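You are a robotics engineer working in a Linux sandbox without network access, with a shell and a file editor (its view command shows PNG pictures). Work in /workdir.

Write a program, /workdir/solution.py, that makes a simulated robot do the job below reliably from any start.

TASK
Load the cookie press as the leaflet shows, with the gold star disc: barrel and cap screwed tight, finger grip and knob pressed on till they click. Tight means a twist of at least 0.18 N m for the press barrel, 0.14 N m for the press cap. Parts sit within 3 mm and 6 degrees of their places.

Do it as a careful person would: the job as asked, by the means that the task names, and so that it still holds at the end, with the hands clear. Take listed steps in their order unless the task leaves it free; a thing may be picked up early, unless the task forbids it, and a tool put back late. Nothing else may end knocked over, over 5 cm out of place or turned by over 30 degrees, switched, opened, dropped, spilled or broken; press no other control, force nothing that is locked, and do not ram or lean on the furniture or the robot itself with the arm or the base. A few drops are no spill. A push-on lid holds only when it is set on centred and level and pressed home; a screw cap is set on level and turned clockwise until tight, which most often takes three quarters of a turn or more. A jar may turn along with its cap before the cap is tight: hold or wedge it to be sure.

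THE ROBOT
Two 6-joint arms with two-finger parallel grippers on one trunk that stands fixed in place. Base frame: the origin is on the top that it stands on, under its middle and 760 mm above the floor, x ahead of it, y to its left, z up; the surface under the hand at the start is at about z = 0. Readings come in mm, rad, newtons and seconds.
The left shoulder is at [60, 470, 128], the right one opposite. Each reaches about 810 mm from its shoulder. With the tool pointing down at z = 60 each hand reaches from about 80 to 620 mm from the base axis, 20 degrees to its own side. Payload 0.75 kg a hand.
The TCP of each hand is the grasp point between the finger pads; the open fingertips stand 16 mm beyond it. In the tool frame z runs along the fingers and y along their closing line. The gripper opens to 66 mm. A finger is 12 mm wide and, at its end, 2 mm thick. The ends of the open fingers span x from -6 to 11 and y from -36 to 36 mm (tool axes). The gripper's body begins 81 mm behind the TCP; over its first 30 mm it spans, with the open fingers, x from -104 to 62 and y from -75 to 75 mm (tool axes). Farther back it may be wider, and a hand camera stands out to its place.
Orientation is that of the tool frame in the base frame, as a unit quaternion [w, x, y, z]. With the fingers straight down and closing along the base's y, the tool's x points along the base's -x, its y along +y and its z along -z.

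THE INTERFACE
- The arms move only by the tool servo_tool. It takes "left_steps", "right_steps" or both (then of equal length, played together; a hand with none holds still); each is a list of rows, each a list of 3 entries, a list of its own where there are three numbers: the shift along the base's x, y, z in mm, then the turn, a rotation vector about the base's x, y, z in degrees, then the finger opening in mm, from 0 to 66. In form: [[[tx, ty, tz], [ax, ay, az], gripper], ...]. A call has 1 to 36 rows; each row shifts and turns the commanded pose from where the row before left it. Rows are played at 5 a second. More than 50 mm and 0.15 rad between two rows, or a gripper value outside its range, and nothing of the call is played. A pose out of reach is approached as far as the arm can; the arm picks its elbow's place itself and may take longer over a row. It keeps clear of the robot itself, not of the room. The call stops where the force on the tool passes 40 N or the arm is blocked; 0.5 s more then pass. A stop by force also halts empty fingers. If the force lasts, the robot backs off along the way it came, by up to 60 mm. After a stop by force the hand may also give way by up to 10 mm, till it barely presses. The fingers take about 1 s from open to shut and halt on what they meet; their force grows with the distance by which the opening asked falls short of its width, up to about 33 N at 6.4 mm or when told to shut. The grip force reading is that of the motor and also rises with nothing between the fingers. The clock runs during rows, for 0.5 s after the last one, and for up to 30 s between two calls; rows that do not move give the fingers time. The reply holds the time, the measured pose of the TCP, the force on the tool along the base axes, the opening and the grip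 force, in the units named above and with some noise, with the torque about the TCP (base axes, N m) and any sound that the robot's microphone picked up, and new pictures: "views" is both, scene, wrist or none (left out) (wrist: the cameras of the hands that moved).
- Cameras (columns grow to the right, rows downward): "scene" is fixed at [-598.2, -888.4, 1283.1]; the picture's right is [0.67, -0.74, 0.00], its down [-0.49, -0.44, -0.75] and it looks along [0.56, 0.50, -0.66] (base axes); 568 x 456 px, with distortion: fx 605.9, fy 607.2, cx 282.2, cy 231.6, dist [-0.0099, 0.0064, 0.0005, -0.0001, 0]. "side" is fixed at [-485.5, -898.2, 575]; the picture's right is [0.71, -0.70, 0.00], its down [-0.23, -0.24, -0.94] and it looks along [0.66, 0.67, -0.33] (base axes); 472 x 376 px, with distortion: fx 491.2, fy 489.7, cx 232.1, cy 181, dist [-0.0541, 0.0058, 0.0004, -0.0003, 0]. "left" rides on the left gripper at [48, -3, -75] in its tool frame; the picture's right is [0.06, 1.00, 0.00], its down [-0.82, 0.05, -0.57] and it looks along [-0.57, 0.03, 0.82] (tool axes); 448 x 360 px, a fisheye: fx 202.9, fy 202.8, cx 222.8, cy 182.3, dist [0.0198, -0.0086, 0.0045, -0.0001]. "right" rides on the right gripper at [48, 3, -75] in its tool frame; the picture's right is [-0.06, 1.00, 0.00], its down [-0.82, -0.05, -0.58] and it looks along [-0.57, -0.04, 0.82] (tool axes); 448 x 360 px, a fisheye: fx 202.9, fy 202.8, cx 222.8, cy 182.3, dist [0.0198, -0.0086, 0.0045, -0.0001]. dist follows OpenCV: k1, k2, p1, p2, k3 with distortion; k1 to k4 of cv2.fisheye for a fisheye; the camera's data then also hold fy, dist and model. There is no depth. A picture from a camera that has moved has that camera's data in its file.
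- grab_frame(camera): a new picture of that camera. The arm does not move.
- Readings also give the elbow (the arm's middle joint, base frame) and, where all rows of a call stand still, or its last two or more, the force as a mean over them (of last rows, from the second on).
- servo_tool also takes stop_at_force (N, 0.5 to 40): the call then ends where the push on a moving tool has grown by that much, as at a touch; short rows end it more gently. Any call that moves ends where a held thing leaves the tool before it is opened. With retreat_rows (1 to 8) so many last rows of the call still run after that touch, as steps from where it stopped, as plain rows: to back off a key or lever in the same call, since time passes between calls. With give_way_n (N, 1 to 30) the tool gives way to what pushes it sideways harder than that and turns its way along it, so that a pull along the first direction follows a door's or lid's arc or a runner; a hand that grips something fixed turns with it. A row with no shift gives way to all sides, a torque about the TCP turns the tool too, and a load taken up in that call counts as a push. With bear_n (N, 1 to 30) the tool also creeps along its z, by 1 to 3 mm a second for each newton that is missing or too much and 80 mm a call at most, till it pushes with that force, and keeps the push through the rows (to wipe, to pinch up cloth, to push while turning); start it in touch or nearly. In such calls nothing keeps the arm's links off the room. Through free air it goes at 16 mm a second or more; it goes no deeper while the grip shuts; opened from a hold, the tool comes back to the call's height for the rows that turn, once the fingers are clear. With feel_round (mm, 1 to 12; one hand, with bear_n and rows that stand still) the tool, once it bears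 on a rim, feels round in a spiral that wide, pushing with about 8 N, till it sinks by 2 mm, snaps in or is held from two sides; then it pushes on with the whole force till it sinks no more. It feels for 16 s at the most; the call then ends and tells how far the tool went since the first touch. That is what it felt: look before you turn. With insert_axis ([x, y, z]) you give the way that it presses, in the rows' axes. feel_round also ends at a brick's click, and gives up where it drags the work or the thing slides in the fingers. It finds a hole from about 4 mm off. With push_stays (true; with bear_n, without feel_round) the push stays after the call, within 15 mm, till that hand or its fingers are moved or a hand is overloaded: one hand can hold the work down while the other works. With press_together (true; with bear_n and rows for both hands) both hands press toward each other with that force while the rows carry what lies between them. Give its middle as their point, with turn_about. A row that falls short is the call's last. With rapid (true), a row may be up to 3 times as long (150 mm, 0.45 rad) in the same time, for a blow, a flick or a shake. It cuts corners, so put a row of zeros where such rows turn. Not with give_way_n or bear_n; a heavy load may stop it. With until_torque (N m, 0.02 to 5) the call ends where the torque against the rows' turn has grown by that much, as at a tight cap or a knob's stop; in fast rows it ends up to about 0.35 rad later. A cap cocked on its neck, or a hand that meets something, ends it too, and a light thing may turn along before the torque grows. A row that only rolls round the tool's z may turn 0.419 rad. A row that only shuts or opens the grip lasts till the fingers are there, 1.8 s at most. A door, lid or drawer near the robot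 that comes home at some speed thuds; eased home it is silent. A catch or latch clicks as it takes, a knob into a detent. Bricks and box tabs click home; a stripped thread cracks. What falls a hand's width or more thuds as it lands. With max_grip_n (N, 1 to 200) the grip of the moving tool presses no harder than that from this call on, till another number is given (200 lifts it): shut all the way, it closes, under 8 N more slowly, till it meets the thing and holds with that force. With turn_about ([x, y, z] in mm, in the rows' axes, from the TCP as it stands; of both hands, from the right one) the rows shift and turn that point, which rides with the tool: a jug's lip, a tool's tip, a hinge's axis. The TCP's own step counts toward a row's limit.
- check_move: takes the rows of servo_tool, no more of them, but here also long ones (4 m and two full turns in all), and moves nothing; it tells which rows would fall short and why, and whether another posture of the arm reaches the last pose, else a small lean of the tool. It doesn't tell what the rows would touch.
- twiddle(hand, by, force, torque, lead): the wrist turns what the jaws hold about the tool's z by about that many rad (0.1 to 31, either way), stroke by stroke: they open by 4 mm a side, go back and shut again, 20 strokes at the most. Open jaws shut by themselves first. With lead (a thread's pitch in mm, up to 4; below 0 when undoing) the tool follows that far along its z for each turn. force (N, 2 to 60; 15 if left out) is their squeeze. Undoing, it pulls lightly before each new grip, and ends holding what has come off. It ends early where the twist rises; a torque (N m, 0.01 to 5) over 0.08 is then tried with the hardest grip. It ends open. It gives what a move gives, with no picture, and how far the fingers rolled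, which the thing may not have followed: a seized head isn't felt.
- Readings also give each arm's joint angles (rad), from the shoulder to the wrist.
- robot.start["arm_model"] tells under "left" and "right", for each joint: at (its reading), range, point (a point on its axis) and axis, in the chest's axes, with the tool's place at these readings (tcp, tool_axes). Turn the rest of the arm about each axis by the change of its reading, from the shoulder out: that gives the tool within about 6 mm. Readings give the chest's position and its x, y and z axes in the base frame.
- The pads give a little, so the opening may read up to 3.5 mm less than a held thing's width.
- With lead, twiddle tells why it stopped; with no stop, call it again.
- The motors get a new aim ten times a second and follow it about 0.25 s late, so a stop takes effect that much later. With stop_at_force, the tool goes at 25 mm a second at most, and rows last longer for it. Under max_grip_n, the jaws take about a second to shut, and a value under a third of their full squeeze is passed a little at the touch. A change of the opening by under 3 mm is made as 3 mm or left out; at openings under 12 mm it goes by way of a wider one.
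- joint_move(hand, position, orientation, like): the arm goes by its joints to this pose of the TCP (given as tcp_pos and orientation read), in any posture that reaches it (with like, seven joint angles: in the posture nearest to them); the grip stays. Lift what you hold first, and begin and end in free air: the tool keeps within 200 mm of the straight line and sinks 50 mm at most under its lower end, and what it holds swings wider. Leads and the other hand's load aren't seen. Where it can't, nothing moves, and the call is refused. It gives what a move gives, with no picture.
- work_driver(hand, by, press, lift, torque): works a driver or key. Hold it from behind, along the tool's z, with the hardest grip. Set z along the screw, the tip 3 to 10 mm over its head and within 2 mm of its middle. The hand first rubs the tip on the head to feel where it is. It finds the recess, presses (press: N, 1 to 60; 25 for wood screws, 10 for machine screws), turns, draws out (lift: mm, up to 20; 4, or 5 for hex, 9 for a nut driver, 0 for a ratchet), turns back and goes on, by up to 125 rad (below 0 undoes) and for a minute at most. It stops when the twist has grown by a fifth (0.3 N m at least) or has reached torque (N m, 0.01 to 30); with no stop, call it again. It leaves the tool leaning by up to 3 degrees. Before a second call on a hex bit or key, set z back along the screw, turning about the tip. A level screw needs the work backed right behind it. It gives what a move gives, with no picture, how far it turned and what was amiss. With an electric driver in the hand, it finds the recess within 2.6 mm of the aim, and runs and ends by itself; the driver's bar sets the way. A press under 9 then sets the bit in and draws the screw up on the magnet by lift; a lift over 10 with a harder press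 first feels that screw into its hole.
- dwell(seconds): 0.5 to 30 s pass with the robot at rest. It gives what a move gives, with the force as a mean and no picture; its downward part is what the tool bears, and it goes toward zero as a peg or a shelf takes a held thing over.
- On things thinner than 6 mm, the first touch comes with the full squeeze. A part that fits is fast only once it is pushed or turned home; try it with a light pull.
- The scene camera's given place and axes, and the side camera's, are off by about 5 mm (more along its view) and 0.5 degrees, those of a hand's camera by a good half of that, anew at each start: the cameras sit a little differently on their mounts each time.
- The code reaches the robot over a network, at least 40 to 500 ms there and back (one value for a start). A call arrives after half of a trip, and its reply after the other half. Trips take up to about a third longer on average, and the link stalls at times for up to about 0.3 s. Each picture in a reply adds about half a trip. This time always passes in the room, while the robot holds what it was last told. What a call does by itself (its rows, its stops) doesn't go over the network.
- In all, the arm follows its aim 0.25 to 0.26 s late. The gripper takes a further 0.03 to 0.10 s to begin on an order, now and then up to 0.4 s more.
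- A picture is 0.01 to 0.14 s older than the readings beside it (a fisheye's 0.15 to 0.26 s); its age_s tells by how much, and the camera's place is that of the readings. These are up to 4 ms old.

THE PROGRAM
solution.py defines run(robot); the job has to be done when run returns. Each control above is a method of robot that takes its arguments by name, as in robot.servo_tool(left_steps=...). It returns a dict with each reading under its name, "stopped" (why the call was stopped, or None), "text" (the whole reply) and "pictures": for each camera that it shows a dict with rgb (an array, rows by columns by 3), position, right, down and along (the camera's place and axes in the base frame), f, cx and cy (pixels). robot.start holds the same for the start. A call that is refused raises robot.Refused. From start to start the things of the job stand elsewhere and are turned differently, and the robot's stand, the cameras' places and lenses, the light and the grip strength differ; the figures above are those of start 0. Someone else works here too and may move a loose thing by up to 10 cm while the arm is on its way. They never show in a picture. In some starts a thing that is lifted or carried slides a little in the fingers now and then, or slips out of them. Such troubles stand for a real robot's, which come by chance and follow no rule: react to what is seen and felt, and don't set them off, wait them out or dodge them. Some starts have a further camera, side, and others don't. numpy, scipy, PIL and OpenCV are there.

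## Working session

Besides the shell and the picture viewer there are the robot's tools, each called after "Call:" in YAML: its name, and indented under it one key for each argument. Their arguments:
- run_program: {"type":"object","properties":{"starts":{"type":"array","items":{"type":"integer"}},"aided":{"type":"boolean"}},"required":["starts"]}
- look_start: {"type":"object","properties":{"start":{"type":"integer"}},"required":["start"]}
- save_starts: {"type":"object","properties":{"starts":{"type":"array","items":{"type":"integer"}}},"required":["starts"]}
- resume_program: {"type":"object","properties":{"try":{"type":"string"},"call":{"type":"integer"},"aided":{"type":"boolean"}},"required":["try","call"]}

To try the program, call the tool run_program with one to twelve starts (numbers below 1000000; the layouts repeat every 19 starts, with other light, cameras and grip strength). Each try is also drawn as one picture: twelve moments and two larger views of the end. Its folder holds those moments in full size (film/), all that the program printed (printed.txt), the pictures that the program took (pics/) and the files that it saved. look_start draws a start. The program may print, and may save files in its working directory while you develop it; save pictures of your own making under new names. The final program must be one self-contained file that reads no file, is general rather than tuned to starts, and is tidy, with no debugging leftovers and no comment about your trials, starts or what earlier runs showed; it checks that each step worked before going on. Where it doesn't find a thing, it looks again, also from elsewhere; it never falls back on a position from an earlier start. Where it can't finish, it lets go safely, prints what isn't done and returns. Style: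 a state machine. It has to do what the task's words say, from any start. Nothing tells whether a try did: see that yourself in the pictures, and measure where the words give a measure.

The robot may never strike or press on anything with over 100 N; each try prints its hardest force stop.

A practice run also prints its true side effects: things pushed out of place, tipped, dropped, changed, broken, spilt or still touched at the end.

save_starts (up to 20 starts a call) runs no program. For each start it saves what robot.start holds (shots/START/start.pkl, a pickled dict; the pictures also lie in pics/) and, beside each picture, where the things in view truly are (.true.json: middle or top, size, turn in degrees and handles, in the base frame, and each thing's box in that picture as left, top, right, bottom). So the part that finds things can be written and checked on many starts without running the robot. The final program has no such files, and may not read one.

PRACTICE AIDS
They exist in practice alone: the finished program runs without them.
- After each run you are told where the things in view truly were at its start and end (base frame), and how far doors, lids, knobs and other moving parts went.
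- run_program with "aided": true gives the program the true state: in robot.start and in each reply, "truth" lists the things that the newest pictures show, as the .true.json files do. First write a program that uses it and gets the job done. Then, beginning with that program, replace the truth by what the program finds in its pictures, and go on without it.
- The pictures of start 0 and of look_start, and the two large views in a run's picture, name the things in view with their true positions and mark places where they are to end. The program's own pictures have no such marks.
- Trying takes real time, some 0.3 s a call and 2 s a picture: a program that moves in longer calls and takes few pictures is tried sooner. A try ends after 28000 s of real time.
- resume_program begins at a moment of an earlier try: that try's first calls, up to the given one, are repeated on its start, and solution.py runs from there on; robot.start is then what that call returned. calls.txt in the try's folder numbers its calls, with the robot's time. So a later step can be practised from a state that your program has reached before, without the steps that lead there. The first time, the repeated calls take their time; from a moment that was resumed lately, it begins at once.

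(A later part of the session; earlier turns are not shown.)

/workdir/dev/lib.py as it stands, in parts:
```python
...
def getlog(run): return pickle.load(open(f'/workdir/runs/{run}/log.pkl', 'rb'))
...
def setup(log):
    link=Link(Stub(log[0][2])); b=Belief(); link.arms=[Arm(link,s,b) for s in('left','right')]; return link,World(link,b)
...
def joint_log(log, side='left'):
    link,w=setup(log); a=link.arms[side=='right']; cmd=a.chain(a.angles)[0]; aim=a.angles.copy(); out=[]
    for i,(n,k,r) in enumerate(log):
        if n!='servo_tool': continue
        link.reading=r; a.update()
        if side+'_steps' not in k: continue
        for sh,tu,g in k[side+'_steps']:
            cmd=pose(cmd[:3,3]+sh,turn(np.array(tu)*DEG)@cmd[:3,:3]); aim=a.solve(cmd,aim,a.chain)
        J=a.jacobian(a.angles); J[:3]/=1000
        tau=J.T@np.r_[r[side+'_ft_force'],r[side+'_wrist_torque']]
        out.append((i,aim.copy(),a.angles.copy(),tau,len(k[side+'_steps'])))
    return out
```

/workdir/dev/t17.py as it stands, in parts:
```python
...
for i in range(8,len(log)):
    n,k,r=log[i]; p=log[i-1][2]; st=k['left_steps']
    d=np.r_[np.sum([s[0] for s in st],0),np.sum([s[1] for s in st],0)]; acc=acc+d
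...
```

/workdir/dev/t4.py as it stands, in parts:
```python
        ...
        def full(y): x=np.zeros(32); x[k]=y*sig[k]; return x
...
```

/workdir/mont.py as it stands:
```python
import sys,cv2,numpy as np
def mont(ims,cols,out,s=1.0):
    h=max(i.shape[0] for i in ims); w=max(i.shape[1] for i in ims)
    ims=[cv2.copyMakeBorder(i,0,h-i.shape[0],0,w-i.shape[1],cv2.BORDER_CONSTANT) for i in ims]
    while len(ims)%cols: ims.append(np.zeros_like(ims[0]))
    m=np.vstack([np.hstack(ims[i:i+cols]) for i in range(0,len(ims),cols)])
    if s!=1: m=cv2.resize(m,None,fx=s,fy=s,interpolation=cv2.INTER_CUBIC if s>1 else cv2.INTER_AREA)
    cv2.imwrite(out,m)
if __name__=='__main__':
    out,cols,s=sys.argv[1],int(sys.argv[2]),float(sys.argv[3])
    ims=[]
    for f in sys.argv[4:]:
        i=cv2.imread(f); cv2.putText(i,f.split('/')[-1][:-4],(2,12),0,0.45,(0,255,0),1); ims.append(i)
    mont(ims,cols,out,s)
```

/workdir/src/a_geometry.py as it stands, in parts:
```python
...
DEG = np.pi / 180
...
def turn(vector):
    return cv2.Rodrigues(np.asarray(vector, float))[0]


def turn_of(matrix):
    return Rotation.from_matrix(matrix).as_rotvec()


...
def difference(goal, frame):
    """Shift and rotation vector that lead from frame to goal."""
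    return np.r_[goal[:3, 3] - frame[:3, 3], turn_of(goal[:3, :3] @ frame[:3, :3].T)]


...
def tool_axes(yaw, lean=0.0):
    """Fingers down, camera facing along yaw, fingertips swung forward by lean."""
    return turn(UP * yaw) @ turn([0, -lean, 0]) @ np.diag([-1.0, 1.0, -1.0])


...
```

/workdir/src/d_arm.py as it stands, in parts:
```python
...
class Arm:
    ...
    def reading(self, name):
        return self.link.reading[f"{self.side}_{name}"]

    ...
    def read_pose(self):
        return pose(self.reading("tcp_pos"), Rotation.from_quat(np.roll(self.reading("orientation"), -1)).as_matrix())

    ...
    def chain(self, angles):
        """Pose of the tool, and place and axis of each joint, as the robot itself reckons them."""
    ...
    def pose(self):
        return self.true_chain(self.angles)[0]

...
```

Call:
run_program:
  starts: [3]
  aided: true

```text
start 3: the program ran to its end; ended at 229 s after 198 calls; force stops 0; side effects: none; picture: runs/010_start3/film.png
truly, at the start (base frame, mm): cookie press foot middle [188.0, 47.0, 26.0], turned -85.0 degrees; star disc middle [116.0, 141.0, 21.0], turned -85.0 degrees; dough log middle [222.0, 250.0, 51.0], turned -85.0 degrees; press plunger middle [278.0, -72.0, 66.0], turned -85.0 degrees; press barrel middle [259.0, 168.0, 70.0], turned -85.0 degrees; press cap middle [147.0, -67.0, 26.0], turned -85.0 degrees; finger grip middle [293.0, 55.0, 18.0], turned -85.0 degrees; plunger knob middle [244.0, -155.0, 28.0], turned -85.0 degrees; wire bail middle [308.0, 406.0, 299.0], turned to 0.0 degrees (shut 0.0, open 115.0); bottle stopper middle [308.0, 406.0, 305.0], turned 24.0 degrees; glass water bottle middle [308.0, 406.0, 153.0], turned 24.0 degrees; orange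 half middle [350.0, -368.0, 28.0], turned 4.0 degrees; cup of rice middle [332.0, -540.0, 26.0], turned 4.0 degrees; orange half middle [292.0, -407.0, 28.0], turned 4.0 degrees; cream jug middle [498.0, -618.0, 73.0], turned -156.0 degrees; fruit plate middle [310.0, -371.0, 11.0], turned 4.0 degrees
truly, at the end (base frame, mm): cookie press foot middle [188.0, 47.0, 26.0], turned -85.0 degrees; star disc middle [116.0, 141.0, 21.0], turned -85.0 degrees; dough log middle [222.0, 250.0, 51.0], turned -85.0 degrees; press plunger middle [278.0, -72.0, 66.0], turned -85.0 degrees; press barrel middle [259.0, 168.0, 70.0], turned -85.0 degrees; press cap middle [147.0, -67.0, 26.0], turned -85.0 degrees; finger grip middle [293.0, 55.0, 18.0], turned -85.0 degrees; plunger knob middle [244.0, -155.0, 28.0], turned -85.0 degrees; baking board middle [208.0, 48.0, 10.0], turned -85.0 degrees; orange half middle [287.0, -338.0, 28.0], turned 4.0 degrees; orange half middle [292.0, -407.0, 28.0], turned 4.0 degrees; fruit plate middle [310.0, -371.0, 11.0], turned 4.0 degrees; orange half middle [350.0, -368.0, 28.0], turned 4.0 degrees; clover disc middle [108.0, 231.0, 21.0], turned -85.0 degrees; cup of rice middle [332.0, -540.0, 26.0], turned 4.0 degrees; juice glass middle [568.0, -312.0, 54.0], turned -86.0 degrees
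truly, parts that move: wire bail turns from 0 (shut) to 115 (open) degrees: 0 at the start, 0 to 0 on the way, 0 at the end
H rms [1.18 1.46 0.98] step [0.3  0.67 1.69] tilt 3.2 dist 10 16 16 12 11 13 21 23 23 23 22 22 21 20 16 16 14 13 13 24 24 18 16 10 17 17
L rms [1.17 1.03 1.29] step [0.15 0.59 2.18] tilt 3.1 dist 17 15 19 15 17 14 13 14 16 16 15
I rms [0.38 0.69 0.74] step [0.53 0.99 1.11] tilt 2.6 dist 5 5 1 4 12 1 4 3 2 10 0 12 5 11 2 18 3 7 7 12 6 7 6 4 1 1
J rms [0.45 0.81 0.97] step [0.56 0.95 1.33] tilt 2.9 dist 5 4 8 7 7 7 7 14 7 7 7 2 6 5 8 8 7 0 6 19 9 11 10 6 10 13
K rms [0.55 0.47 0.84] step [0.68 0.66 1.29] tilt 3.1 dist 0 10 19 7 6 6 3 3 7 7 9 9 4 2 3 3 3 3 3 11 16 3 5 2 6 12
M rms [0.4  0.91 1.  ] step [0.6  1.39 1.53] tilt 3.0 dist 13 12 8 10 13 9 16 12 15 12 1 6 1 1 7 5 8 9 1 5 12 14 3 9 9 14
N rms [0.5  0.53 0.93] step [1.02 0.71 1.61] tilt 2.9 dist 12 12 12 8 10 2 5 10 5 5 5
O rms [0.62 0.75 0.89] step [0.89 1.26 1.31] tilt 2.6 dist 1 8 17 15 14 5 5 21 10 8 6 4 12 13 6 4 11 4 4 3 12 12 2 2 1 8
```

```bash
cd /workdir/dev; cat > t16.py <<'E'
from lib import *
np.set_printoptions(formatter={'float':lambda v:'%5.1f'%v})
log=getlog('010_start3'); o=joint_log(log); link,w=setup(log); a=link.arms[0]
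for p,c in zip(o,o[1:]):
    if 7<=c[0]<=46:
        r=log[c[0]][2]; d=difference(a.chain(c[2])[0],a.chain(c[1])[0])
        print('%3d'%c[0],'daim %4.1f'%((c[1]-p[1])[1]*1e3),'dq',np.clip((c[2]-p[2])*1e3,-99,99),'raw',(np.array(r['left_joint angles'])*1e3)[[0,1,3,4,5,6]].astype(int),'err',d[:3],d[3:]*1e3,r['left_ft_force'])
E
python3 t16.py
```

```text
  7 daim 21.3 dq [  0.0  -0.6  12.7   0.4 -12.5   0.0] raw [1253  333 1204    0 1611 1258] err [ -0.4  -1.1  -5.3] [ 10.5  -2.3  -1.0] [2.2, -4.5, 2.0]
  8 daim  2.2 dq [  0.1  -0.2  -1.8   0.1   7.4   0.1] raw [1253  333 1203    0 1618 1258] err [ -0.8   0.1  -3.6] [ 13.4  -1.2  -1.1] [-1.1, 5.2, -2.1]
  9 daim  2.2 dq [  0.0   0.0   0.0   0.0   0.0   0.0] raw [1253  333 1203    0 1618 1258] err [ -0.9   0.3  -2.6] [ 11.3  -1.9  -1.1] [0.0, 1.8, 0.0]
 10 daim  2.2 dq [ -0.1  -0.1   0.2   0.3  -1.9  -0.1] raw [1253  333 1203    0 1616 1258] err [ -0.9   0.1  -1.6] [  7.4  -2.9  -1.0] [-0.4, 1.5, -0.3]
 11 daim  2.2 dq [ -0.1   0.2   0.2  -0.4  -4.3  -0.1] raw [1253  333 1204    0 1613 1258] err [ -0.5  -0.5  -0.8] [  1.7  -5.2  -1.0] [0.2, -1.4, 1.9]
 12 daim  2.2 dq [ -0.4   0.2   3.6  -0.1  -3.3  -0.3] raw [1253  333 1206    0 1609 1258] err [ -0.4  -0.2  -0.9] [  0.1  -5.8  -0.8] [0.2, -1.0, 2.5]
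 13 daim  2.3 dq [  0.5   6.6  -0.5  -3.3   4.8   0.2] raw [1253  339 1206   -3 1614 1258] err [ -0.1   0.4  -2.7] [  9.2  -6.3  -1.0] [-2.4, 5.6, -2.7]
 14 daim  2.2 dq [  0.1   0.3  -0.3  -0.3   1.0   0.0] raw [1253  340 1206   -3 1614 1258] err [ -0.2   0.7  -1.8] [  8.2  -7.0  -1.0] [-2.0, 3.0, -0.7]
 15 daim  2.2 dq [ -0.2   1.6   0.2  -0.1  -1.2  -0.1] raw [1253  342 1206   -3 1613 1258] err [ -0.0   0.6  -1.6] [  6.7  -7.5  -0.9] [-1.6, 3.1, -0.1]
 16 daim  2.2 dq [  0.1   2.6   0.3  -0.3  -0.5   0.0] raw [1253  344 1206   -3 1613 1258] err [  0.0   0.5  -1.8] [  6.9  -7.8  -1.0] [-0.6, 4.7, -0.8]
 17 daim  2.2 dq [  0.1   0.8  -0.4   0.0   0.0   0.0] raw [1253  346 1206   -3 1613 1258] err [ -0.0   0.5  -1.0] [  5.1  -8.4  -1.0] [-0.3, 3.0, 0.4]
 18 daim  2.2 dq [  0.3   4.6  -0.3   2.4   4.5   0.2] raw [1253  349 1206   -2 1618 1258] err [ -0.8   1.0  -2.0] [ 10.6  -4.1  -1.2] [-2.1, 6.1, -1.9]
 19 daim  2.2 dq [ -0.1   3.1  -0.1   0.3  -0.3  -1.2] raw [1253  353 1206    0 1618 1258] err [ -0.7   0.9  -2.4] [ 11.0  -3.6  -2.3] [-1.7, 6.2, -1.3]
 20 daim  2.2 dq [ -0.1   0.3   0.6  -0.0  -1.3  -0.1] raw [1253  353 1206    0 1616 1258] err [ -0.7   0.9  -1.6] [  8.5  -4.5  -2.2] [-1.2, 3.4, -0.4]
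 21 daim  2.2 dq [ -0.1   3.3  -0.4  -0.0  -2.7  -0.0] raw [1253  356 1206    0 1614 1258] err [ -0.4   0.3  -2.0] [  6.6  -5.1  -2.2] [-2.3, 4.2, -0.9]
 22 daim  2.3 dq [  0.0   0.0   0.0   0.0   0.0   0.0] raw [1253  356 1206    0 1614 1258] err [ -0.5   0.4  -1.0] [  4.4  -5.8  -2.2] [-1.4, 4.5, -0.8]
 23 daim  2.3 dq [ -0.1   2.5  -0.6   0.9   0.5   1.1] raw [1253  360 1206    0 1614 1258] err [ -0.6   0.3  -0.9] [  4.2  -5.0  -1.1] [-0.8, 3.9, -0.6]
 24 daim  2.3 dq [  0.5   0.0  -0.0  -0.9  -0.8   0.3] raw [1253  360 1206    0 1613 1258] err [ -0.6   0.3   0.2] [  1.4  -6.9  -1.3] [0.1, 0.6, 1.7]
 25 daim  2.3 dq [  0.1   0.4   4.9   0.0  -5.4   0.0] raw [1253  360 1210    0 1607 1258] err [ -0.7   0.3  -0.5] [ -0.8  -7.6  -1.3] [-0.4, -0.8, 1.8]
 26 daim  2.3 dq [ -0.6   9.3  -3.7   0.7  10.1  -0.7] raw [1253  368 1206    0 1618 1257] err [ -0.8   1.1  -2.4] [ 11.6  -2.8  -1.5] [-1.8, 5.7, -1.9]
 27 daim  2.3 dq [  0.0   0.0   0.0   0.0   0.0   0.0] raw [1253  368 1206    0 1618 1257] err [ -0.9   1.3  -1.4] [  9.4  -3.5  -1.6] [-1.3, 2.5, -0.5]
 28 daim  2.3 dq [  0.1  -0.2   0.6   0.2  -2.9  -1.1] raw [1253  368 1206    0 1614 1257] err [ -0.8   1.0  -0.5] [  4.9  -4.7  -2.7] [0.6, 0.7, 0.7]
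 29 daim  2.3 dq [  0.3   1.8   0.9  -0.3  -2.2   0.2] raw [1255  370 1208    0 1613 1257] err [ -0.8   0.7  -0.5] [  3.2  -5.6  -2.9] [-0.4, 1.4, 0.3]
 30 daim  2.3 dq [  0.8   0.1   0.2  -0.5  -3.3   0.5] raw [1255  370 1208    0 1609 1257] err [ -0.9   0.2   0.4] [ -1.8  -7.7  -3.2] [0.7, -0.2, 0.9]
 31 daim  2.4 dq [ -0.2   6.3   1.0   0.3   3.5  -0.1] raw [1255  377 1210    0 1613 1257] err [ -1.1   0.8  -1.6] [  6.1  -4.8  -3.1] [-0.8, 2.7, -1.2]
 32 daim  2.3 dq [  0.0   0.8   0.3  -0.2  -0.6  -1.1] raw [1255  377 1210    0 1613 1257] err [ -1.1   0.8  -1.0] [  4.3  -5.5  -4.3] [-1.6, 2.7, -0.6]
 33 daim -61.6 dq [  3.1 -31.4 -99.0   3.5  91.1   4.4] raw [1258  346 1100    3 1703 1260] err [  1.2  -1.8 -14.8] [ 34.8   2.2   2.7] [0.7, -2.5, -1.6]
 34 daim -20.4 dq [ -3.7 -19.1  99.0  -0.4 -91.9 -13.1] raw [1253  326 1204    2 1611 1248] err [ -0.4  -2.8 -11.6] [ 27.8   6.1  -2.8] [1.7, -8.0, 1.7]
 35 daim 24.6 dq [  0.5  -0.7   3.5  -5.6  -3.5   0.1] raw [1255  326 1208   -2 1607 1248] err [ -0.2  -0.5  -1.3] [  5.6  -7.0  -3.0] [-0.4, 1.9, -0.1]
 36 daim  5.5 dq [  0.4   0.2   2.5   0.5  -3.6   0.2] raw [1255  326 1210   -2 1604 1248] err [ -0.5  -0.5   0.4] [ -0.7  -8.5  -3.2] [0.9, -0.1, 2.0]
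 37 daim  5.5 dq [ -0.8   5.4   3.7   0.4   1.5   0.7] raw [1255  332 1215   -2 1606 1248] err [ -0.5   0.6  -0.7] [  3.9  -6.6  -1.7] [-0.7, 2.6, -0.5]
 38 daim  5.6 dq [  0.6   1.3   0.6   0.2  -1.8   0.3] raw [1255  333 1215   -2 1604 1248] err [ -0.8   0.6   1.1] [ -1.3  -8.2  -2.0] [0.4, 1.2, 1.6]
 39 daim  5.6 dq [ -0.3   8.6  -0.0   0.1   1.2  -1.3] raw [1255  342 1215   -2 1604 1248] err [ -0.7   0.6  -0.3] [  2.6  -6.8  -3.1] [0.0, 1.5, 0.1]
 40 daim  5.6 dq [  0.3   3.2   0.5   0.1  -4.4   0.2] raw [1255  344 1216   -2 1600 1248] err [ -0.6  -0.0   0.6] [ -3.4  -8.7  -3.2] [0.0, 0.5, 2.5]
 41 daim  5.6 dq [  0.1   4.1   1.4   0.4   0.4   0.1] raw [1255  349 1216   -2 1600 1248] err [ -0.9   0.4   0.9] [ -3.3  -8.2  -3.3] [0.2, -0.4, 1.9]
 42 daim  5.6 dq [  0.1   8.0  -0.9  -0.7   1.8   0.1] raw [1255  356 1216   -2 1602 1248] err [ -0.8   0.4   0.1] [  0.0  -7.8  -3.4] [-0.3, 2.4, 0.0]
 43 daim  5.6 dq [  0.2   7.6   0.6   0.1   0.8   0.1] raw [1255  365 1216   -2 1604 1248] err [ -1.0   0.6  -0.9] [  3.2  -6.7  -3.5] [-0.8, 2.8, -1.2]
 44 daim  5.6 dq [  0.2   2.4   0.3  -0.7  -0.5   0.1] raw [1255  367 1216   -2 1602 1248] err [ -1.0   0.7   0.5] [  0.1  -8.4  -3.6] [-1.0, 1.0, 1.1]
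 45 daim  5.7 dq [ -0.2  10.6  -0.7   0.7   0.0  -0.1] raw [1255  377 1216   -2 1604 1248] err [ -0.9   0.3  -1.6] [  4.0  -6.4  -3.5] [-1.2, 3.7, 0.6]
 46 daim -61.8 dq [ -1.4 -35.0 -99.0   5.4  99.0   9.0] raw [1253  342 1101    3 1703 1257] err [  2.9  -1.3 -14.1] [ 32.5   1.2   0.8] [1.2, -2.2, -1.8]
```

```bash
cd /workdir/dev; cat > t18.py <<'E'
from lib import *
np.set_printoptions(formatter={'float':lambda v:'%6.2f'%v})
for run in ('009_start3','010_start3','007_start7'):
    log=getlog(run); o=joint_log(log)[4:]
    lag=np.array([c[1]-c[2] for c in o])*1e3; dq=np.diff([c[2] for c in o],axis=0)*1e3; lag=lag[1:]
    ok=np.array([c[4]<=12 for c in o[1:]])&(abs(dq).max(1)<60)
    print(run)
    for j in range(6):
        m=ok&(abs(dq[:,j])>1.8); others=[k for k in range(6) if k!=j]
        X=np.c_[lag[m][:,others],np.sign(dq[m,j]),np.ones(m.sum())]; y=lag[m,j]
        c=np.linalg.lstsq(X,y,rcond=None)[0]; c0=np.linalg.lstsq(X[:,5:],y,rcond=None)[0]
        print(j,'n %3d'%m.sum(),'coupling',np.insert(-c[:5],j,1),'fric %.2f bias %.2f res %.2f'%(c[5],c[6],np.std(y-X@c)),'plain fric %.2f res %.2f'%(c0[0],np.std(y-X[:,5:]@c0)))
E
python3 t18.py
```

```text
009_start3
0 n  22 coupling [  1.00  -0.01   0.13   0.57   0.07  -0.13] fric 1.74 bias 1.64 res 0.93 plain fric 2.43 res 1.41
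1 n  16 coupling [ -0.20   1.00   0.85   0.24   0.53   0.22] fric 9.03 bias -15.35 res 2.33 plain fric 8.61 res 3.37
2 n 100 coupling [ -0.27   0.12   1.00   0.02   0.86   0.10] fric -1.30 bias -1.30 res 1.88 plain fric -1.07 res 3.95
3 n  42 coupling [  0.33  -0.06   0.10   1.00  -0.04   0.17] fric 0.39 bias 7.27 res 2.11 plain fric 0.91 res 2.36
4 n  94 coupling [ -0.22   0.07   0.90   0.03   1.00   0.03] fric 1.01 bias -0.48 res 1.68 plain fric 1.20 res 4.10
5 n  54 coupling [ -0.33  -0.12   0.06  -0.04  -0.10   1.00] fric 1.51 bias 2.13 res 2.52 plain fric 1.82 res 2.94
010_start3
0 n   3 coupling [  1.00   0.52   0.18   0.18   0.38  -0.07] fric 0.15 bias -0.02 res 0.00 plain fric 1.81 res 0.47
1 n  83 coupling [  0.44   1.00   0.45   0.14  -0.35  -0.26] fric -1.19 bias -1.19 res 1.74 plain fric 1.70 res 3.05
2 n  28 coupling [ -0.24   0.50   1.00  -0.64   0.66  -0.13] fric 2.65 bias -9.88 res 2.78 plain fric 0.19 res 5.59
3 n  46 coupling [  0.29   0.01   0.11   1.00   0.14   0.04] fric 0.65 bias 5.79 res 1.83 plain fric 0.76 res 1.93
4 n  93 coupling [  0.00  -0.37   0.18   0.16   1.00   0.17] fric 0.16 bias 2.11 res 2.64 plain fric 0.18 res 3.39
5 n   5 coupling [ -1.92  -0.90  -0.08  -0.60   0.11   1.00] fric -1.57 bias -1.57 res 0.00 plain fric -1.76 res 1.09
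007_start7
0 n  34 coupling [  1.00   0.03  -0.21   0.50  -0.11  -0.23] fric 2.02 bias -0.39 res 1.08 plain fric 1.62 res 1.90
1 n  30 coupling [ -0.25   1.00   0.19   0.07  -0.36   0.17] fric 12.23 bias -11.40 res 1.53 plain fric 12.39 res 2.43
2 n  54 coupling [ -0.52   0.04   1.00  -0.04   0.73   0.13] fric 4.47 bias -5.69 res 2.88 plain fric 2.73 res 3.98
3 n  37 coupling [  0.54  -0.05  -0.18   1.00  -0.08   0.21] fric 2.08 bias -3.69 res 1.93 plain fric 2.14 res 2.35
4 n  45 coupling [ -0.18  -0.13   0.39  -0.51   1.00   0.24] fric 0.37 bias 4.29 res 3.13 plain fric 0.62 res 3.98
5 n  35 coupling [ -0.59  -0.05  -0.10  -0.11   0.07   1.00] fric -0.40 bias 1.87 res 2.43 plain fric 0.79 res 3.01
```

```bash
cd /workdir/dev; cat > t19.py <<'E'
from lib import *
def cart(run):
    log=getlog(run); link,w=setup(log); a=link.arms[0]; cmd=pose(a.reading('tcp_pos'),tool_axes(0)); C=[];M=[];N=[]
    for i,(n,k,r) in enumerate(log):
        if n!='servo_tool' or 'left_steps' not in k: continue
        for sh,tu,g in k['left_steps']: cmd=pose(cmd[:3,3]+sh,turn(np.array(tu)*DEG)@cmd[:3,:3])
        link.reading=r; C.append(np.r_[cmd[:3,3],turn_of(cmd[:3,:3]@tool_axes(0).T)*1e3]); m=a.read_pose(); M.append(np.r_[m[:3,3],turn_of(m[:3,:3]@tool_axes(0).T)*1e3]); N.append(i)
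    return np.array(C),np.array(M),np.array(N)
def scat(xs,ys,name,W=520,H=400):
    im=np.full((H,W,3),255,'u1'); lo=np.array([xs.min(),ys.min()]); hi=np.array([xs.max(),ys.max()])
    P=((np.c_[xs,ys]-lo)/(hi-lo)*[W-20,-(H-20)]+[10,H-10]).astype('i4'); cv2.polylines(im,[P],False,(210,210,210),1)
    for p in P: cv2.circle(im,tuple(p),2,(200,0,0),-1)
    cv2.putText(im,'%s x %.1f..%.1f y %.1f..%.1f'%(name,lo[0],hi[0],lo[1],hi[1]),(5,14),0,.45,(0,0,200)); return im
if __name__=='__main__':
    ims=[]; C,M,N=cart('009_start3'); m=N>7
    for j in (3,4,5): ims.append(scat(C[m,j],M[m,j],'009 rot%d'%j))
    C,M,N=cart('010_start3'); m=N>7
    for j in (3,4,5): ims.append(scat(C[m,j],M[m,j],'010 rot%d'%j))
    C,M,N=cart('009_start3'); m=(N>71)&(N<101); ims.append(scat(C[m,2],M[m,2],'009 z'))
    m=(N>103)&(N<133); ims.append(scat(C[m,2],M[m,2],'009 z'));m=(N>8)&(N<37); ims.append(scat(C[m,2],M[m,2],'009 z'))
    mont(ims,3,'../v/a.png')
E
python3 t19.py
```

```text
(no output)
```

View /workdir/v/a.png

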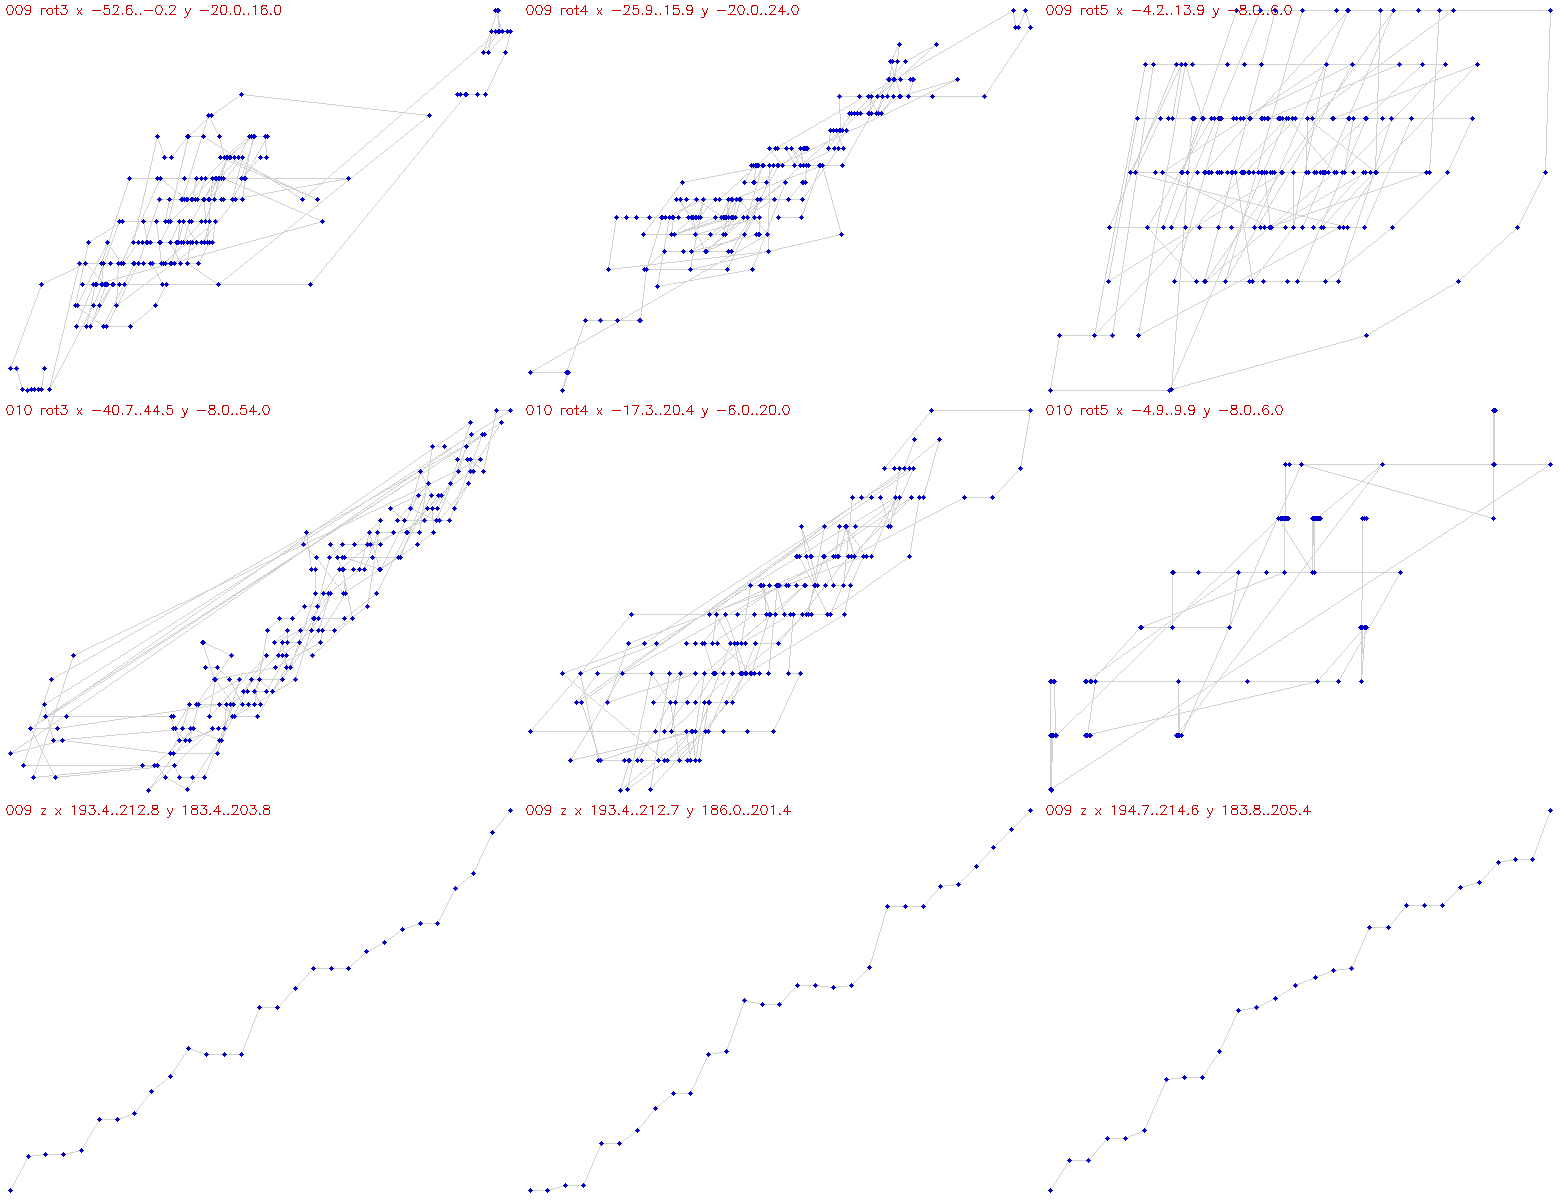

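```bash
cd /workdir/dev; cat > t20.py <<'E'
from lib import *
np.set_printoptions(formatter={'float':lambda v:'%5.1f'%v})
for s in range(1,13):
    log=getlog(f'006_start{s}'); out=[]
    for side in('left','right'):
        dn=[];up=[]
        R=[r for n,k,r in log if n=='servo_tool' and side+'_steps' in k]
        for p,r in zip(R,R[1:]):
            dz=r[side+'_tcp_pos'][2]-p[side+'_tcp_pos'][2]
            (dn if dz<0 else up).append(r[side+'_ft_force'][2])
        F=np.array([r[side+'_ft_force'] for r in R]); T=np.array([r[side+'_wrist_torque'] for r in R])
        out.append('%s Fz %.1f..%.1f  |Fxy| %.1f Tz %.2f..%.2f'%(side[0],F[:,2].min(),F[:,2].max(),np.hypot(F[:,0],F[:,1]).max(),T[:,2].min(),T[:,2].max()))
    print(s,*out,sep=' | ')
E
python3 t20.py; cd ../runs/008_start3; ls pics | tr '\n' ' '; python3 ../../mont.py ../../v/a.png 3 1.25 pics/017_left.png pics/029_left.png pics/034_left.png pics/047_left.png pics/056_left.png pics/061_left.png
```

```text
1 | l Fz -4.3..3.0  |Fxy| 7.3 Tz -0.04..0.03 | r Fz -3.0..2.2  |Fxy| 6.3 Tz -0.03..0.03
2 | l Fz -4.6..3.2  |Fxy| 8.2 Tz -0.04..0.03 | r Fz -3.4..1.3  |Fxy| 6.8 Tz -0.04..0.04
3 | l Fz -4.2..2.7  |Fxy| 7.6 Tz -0.07..0.06 | r Fz -3.5..1.3  |Fxy| 6.0 Tz -0.04..0.01
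4 | l Fz -5.1..4.3  |Fxy| 10.4 Tz -0.05..0.05 | r Fz -3.5..2.2  |Fxy| 6.4 Tz -0.05..0.02
5 | l Fz -4.5..4.6  |Fxy| 8.9 Tz -0.06..0.04 | r Fz -2.8..1.9  |Fxy| 6.7 Tz -0.03..0.03
6 | l Fz -5.5..4.3  |Fxy| 10.8 Tz -0.02..0.03 | r Fz -3.4..2.7  |Fxy| 6.2 Tz -0.03..0.04
7 | l Fz -5.2..2.8  |Fxy| 9.7 Tz -0.04..0.04 | r Fz -2.6..2.4  |Fxy| 5.9 Tz -0.02..0.01
8 | l Fz -4.4..3.7  |Fxy| 7.7 Tz -0.05..0.09 | r Fz -3.0..2.5  |Fxy| 6.2 Tz -0.02..0.06
9 | l Fz -4.8..2.6  |Fxy| 8.2 Tz -0.03..0.07 | r Fz -3.2..1.6  |Fxy| 6.6 Tz -0.05..0.05
10 | l Fz -5.3..4.6  |Fxy| 10.3 Tz -0.06..0.03 | r Fz -3.3..1.5  |Fxy| 5.7 Tz -0.02..0.03
11 | l Fz -4.3..3.5  |Fxy| 7.5 Tz -0.08..0.04 | r Fz -3.0..1.8  |Fxy| 6.6 Tz -0.03..0.01
12 | l Fz -5.7..4.2  |Fxy| 9.5 Tz -0.04..0.03 | r Fz -2.5..1.5  |Fxy| 6.6 Tz -0.02..0.02
000_left.json 000_left.png 000_right.json 000_right.png 000_scene.json 000_scene.png 000_side.json 000_side.png 006_left.json 006_left.png 009_left.json 009_left.png 013_left.json 013_left.png 015_left.json 015_left.png 021_left.json 021_left.png 023_left.json 023_left.png 026_left.json 026_left.png 030_left.json 030_left.png 032_left.json 032_left.png 036_left.json 036_left.png 042_left.json 042_left.png 046_left.json 046_left.png 048_left.json 048_left.png 058_left.json 058_left.png 060_left.json 060_left.png 063_left.json 063_left.png 067_left.json 067_left.png 069_left.json 069_left.png 073_left.json 073_left.png 075_left.json 075_left.png 093_left.json 093_left.png 108_left.json 108_left.png 123_left.json 123_left.png 156_left.json 156_left.png 170_left.json 170_left.png 185_left.json 185_left.png 200_left.json 200_left.png [ WARN:0@0.015] global loadsave.cpp:275 findDecoder imread_('pics/017_left.png'): can't open/read file: check file path/integrity
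[ WARN:0@0.015] global loadsave.cpp:275 findDecoder imread_('pics/029_left.png'): can't open/read file: check file path/integrity
[ WARN:0@0.016] global loadsave.cpp:275 findDecoder imread_('pics/034_left.png'): can't open/read file: check file path/integrity
[ WARN:0@0.016] global loadsave.cpp:275 findDecoder imread_('pics/047_left.png'): can't open/read file: check file path/integrity
[ WARN:0@0.016] global loadsave.cpp:275 findDecoder imread_('pics/056_left.png'): can't open/read file: check file path/integrity
[ WARN:0@0.016] global loadsave.cpp:275 findDecoder imread_('pics/061_left.png'): can't open/read file: check file path/integrity
Traceback (most recent call last):
  File "/workdir/runs/008_start3/../../mont.py", line 14, in <module>
    mont(ims,cols,out,s)
    ~~~~^^^^^^^^^^^^^^^^
  File "/workdir/runs/008_start3/../../mont.py", line 3, in mont
    h=max(i.shape[0] for i in ims); w=max(i.shape[1] for i in ims)
  File "/workdir/runs/008_start3/../../mont.py", line 3, in <genexpr>
    h=max(i.shape[0] for i in ims); w=max(i.shape[1] for i in ims)
          ^^^^^^^
AttributeError: 'NoneType' object has no attribute 'shape'
```

View /workdir/v/a.png

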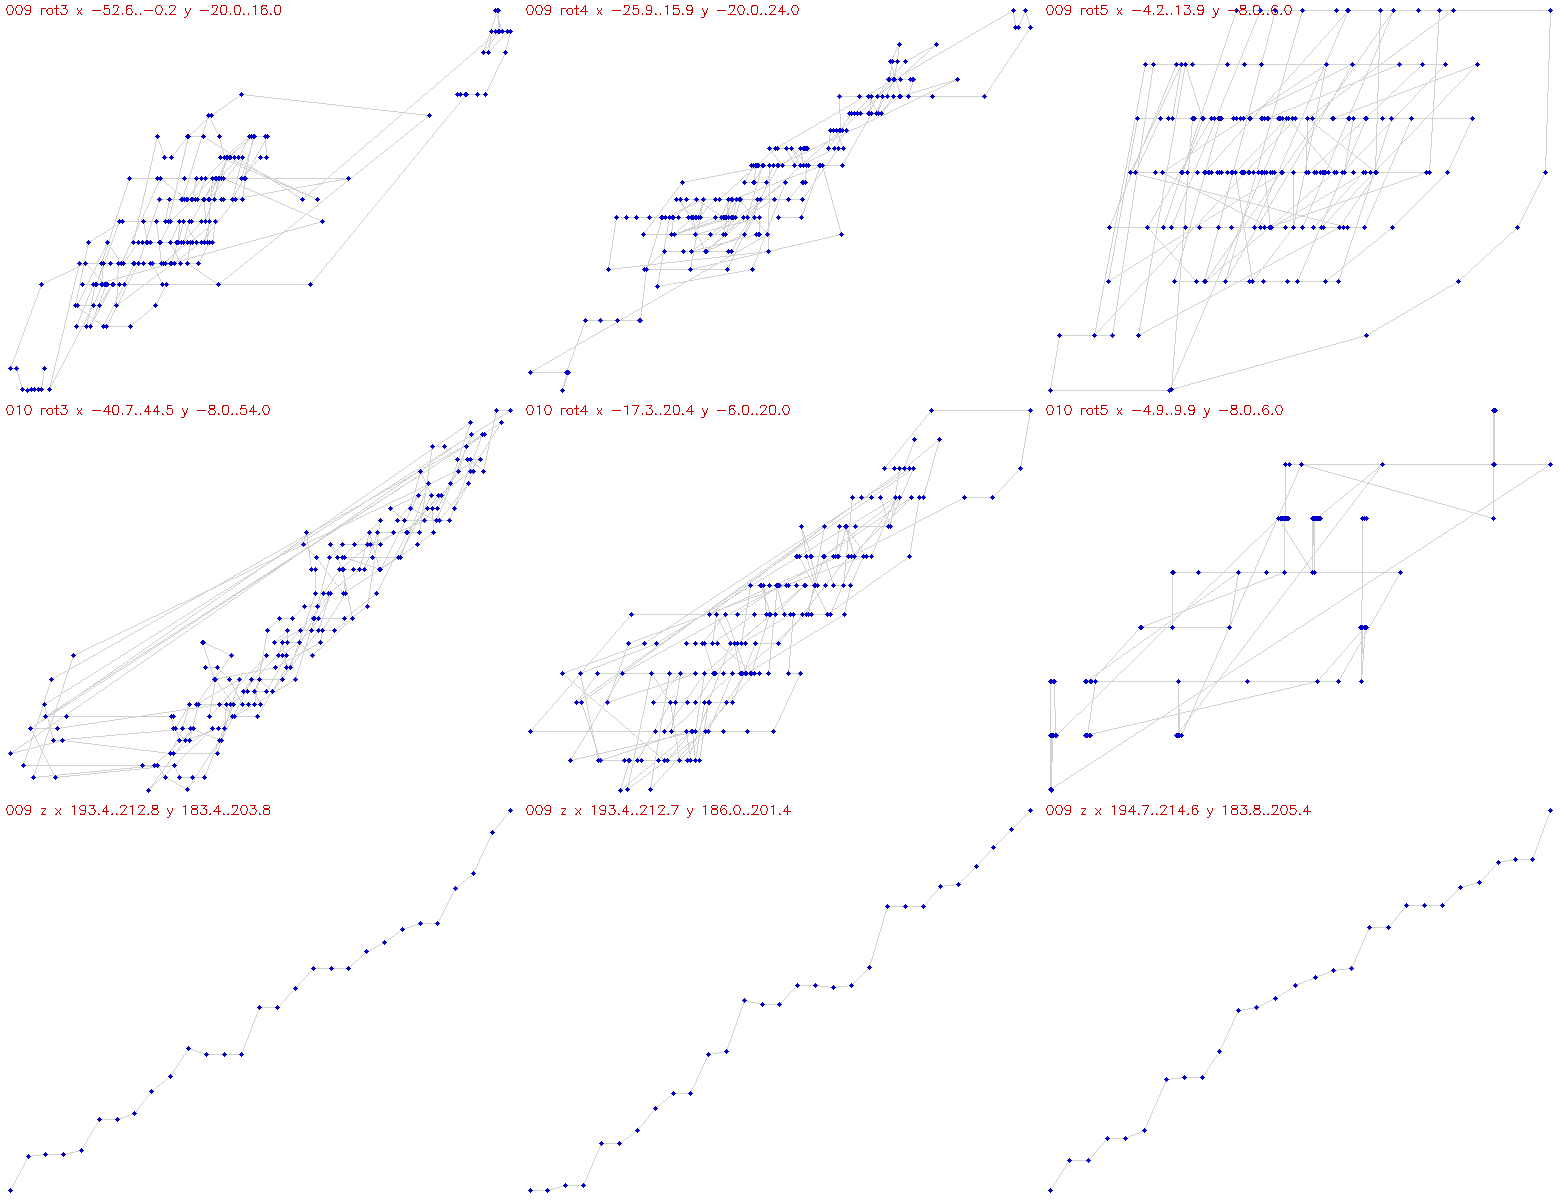

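```bash
cd /workdir/runs/008_start3; python3 ../../mont.py ../../v/b.png 3 1.2 pics/021_left.png pics/036_left.png pics/042_left.png pics/058_left.png pics/069_left.png pics/075_left.png
```

```text
(no output)
```

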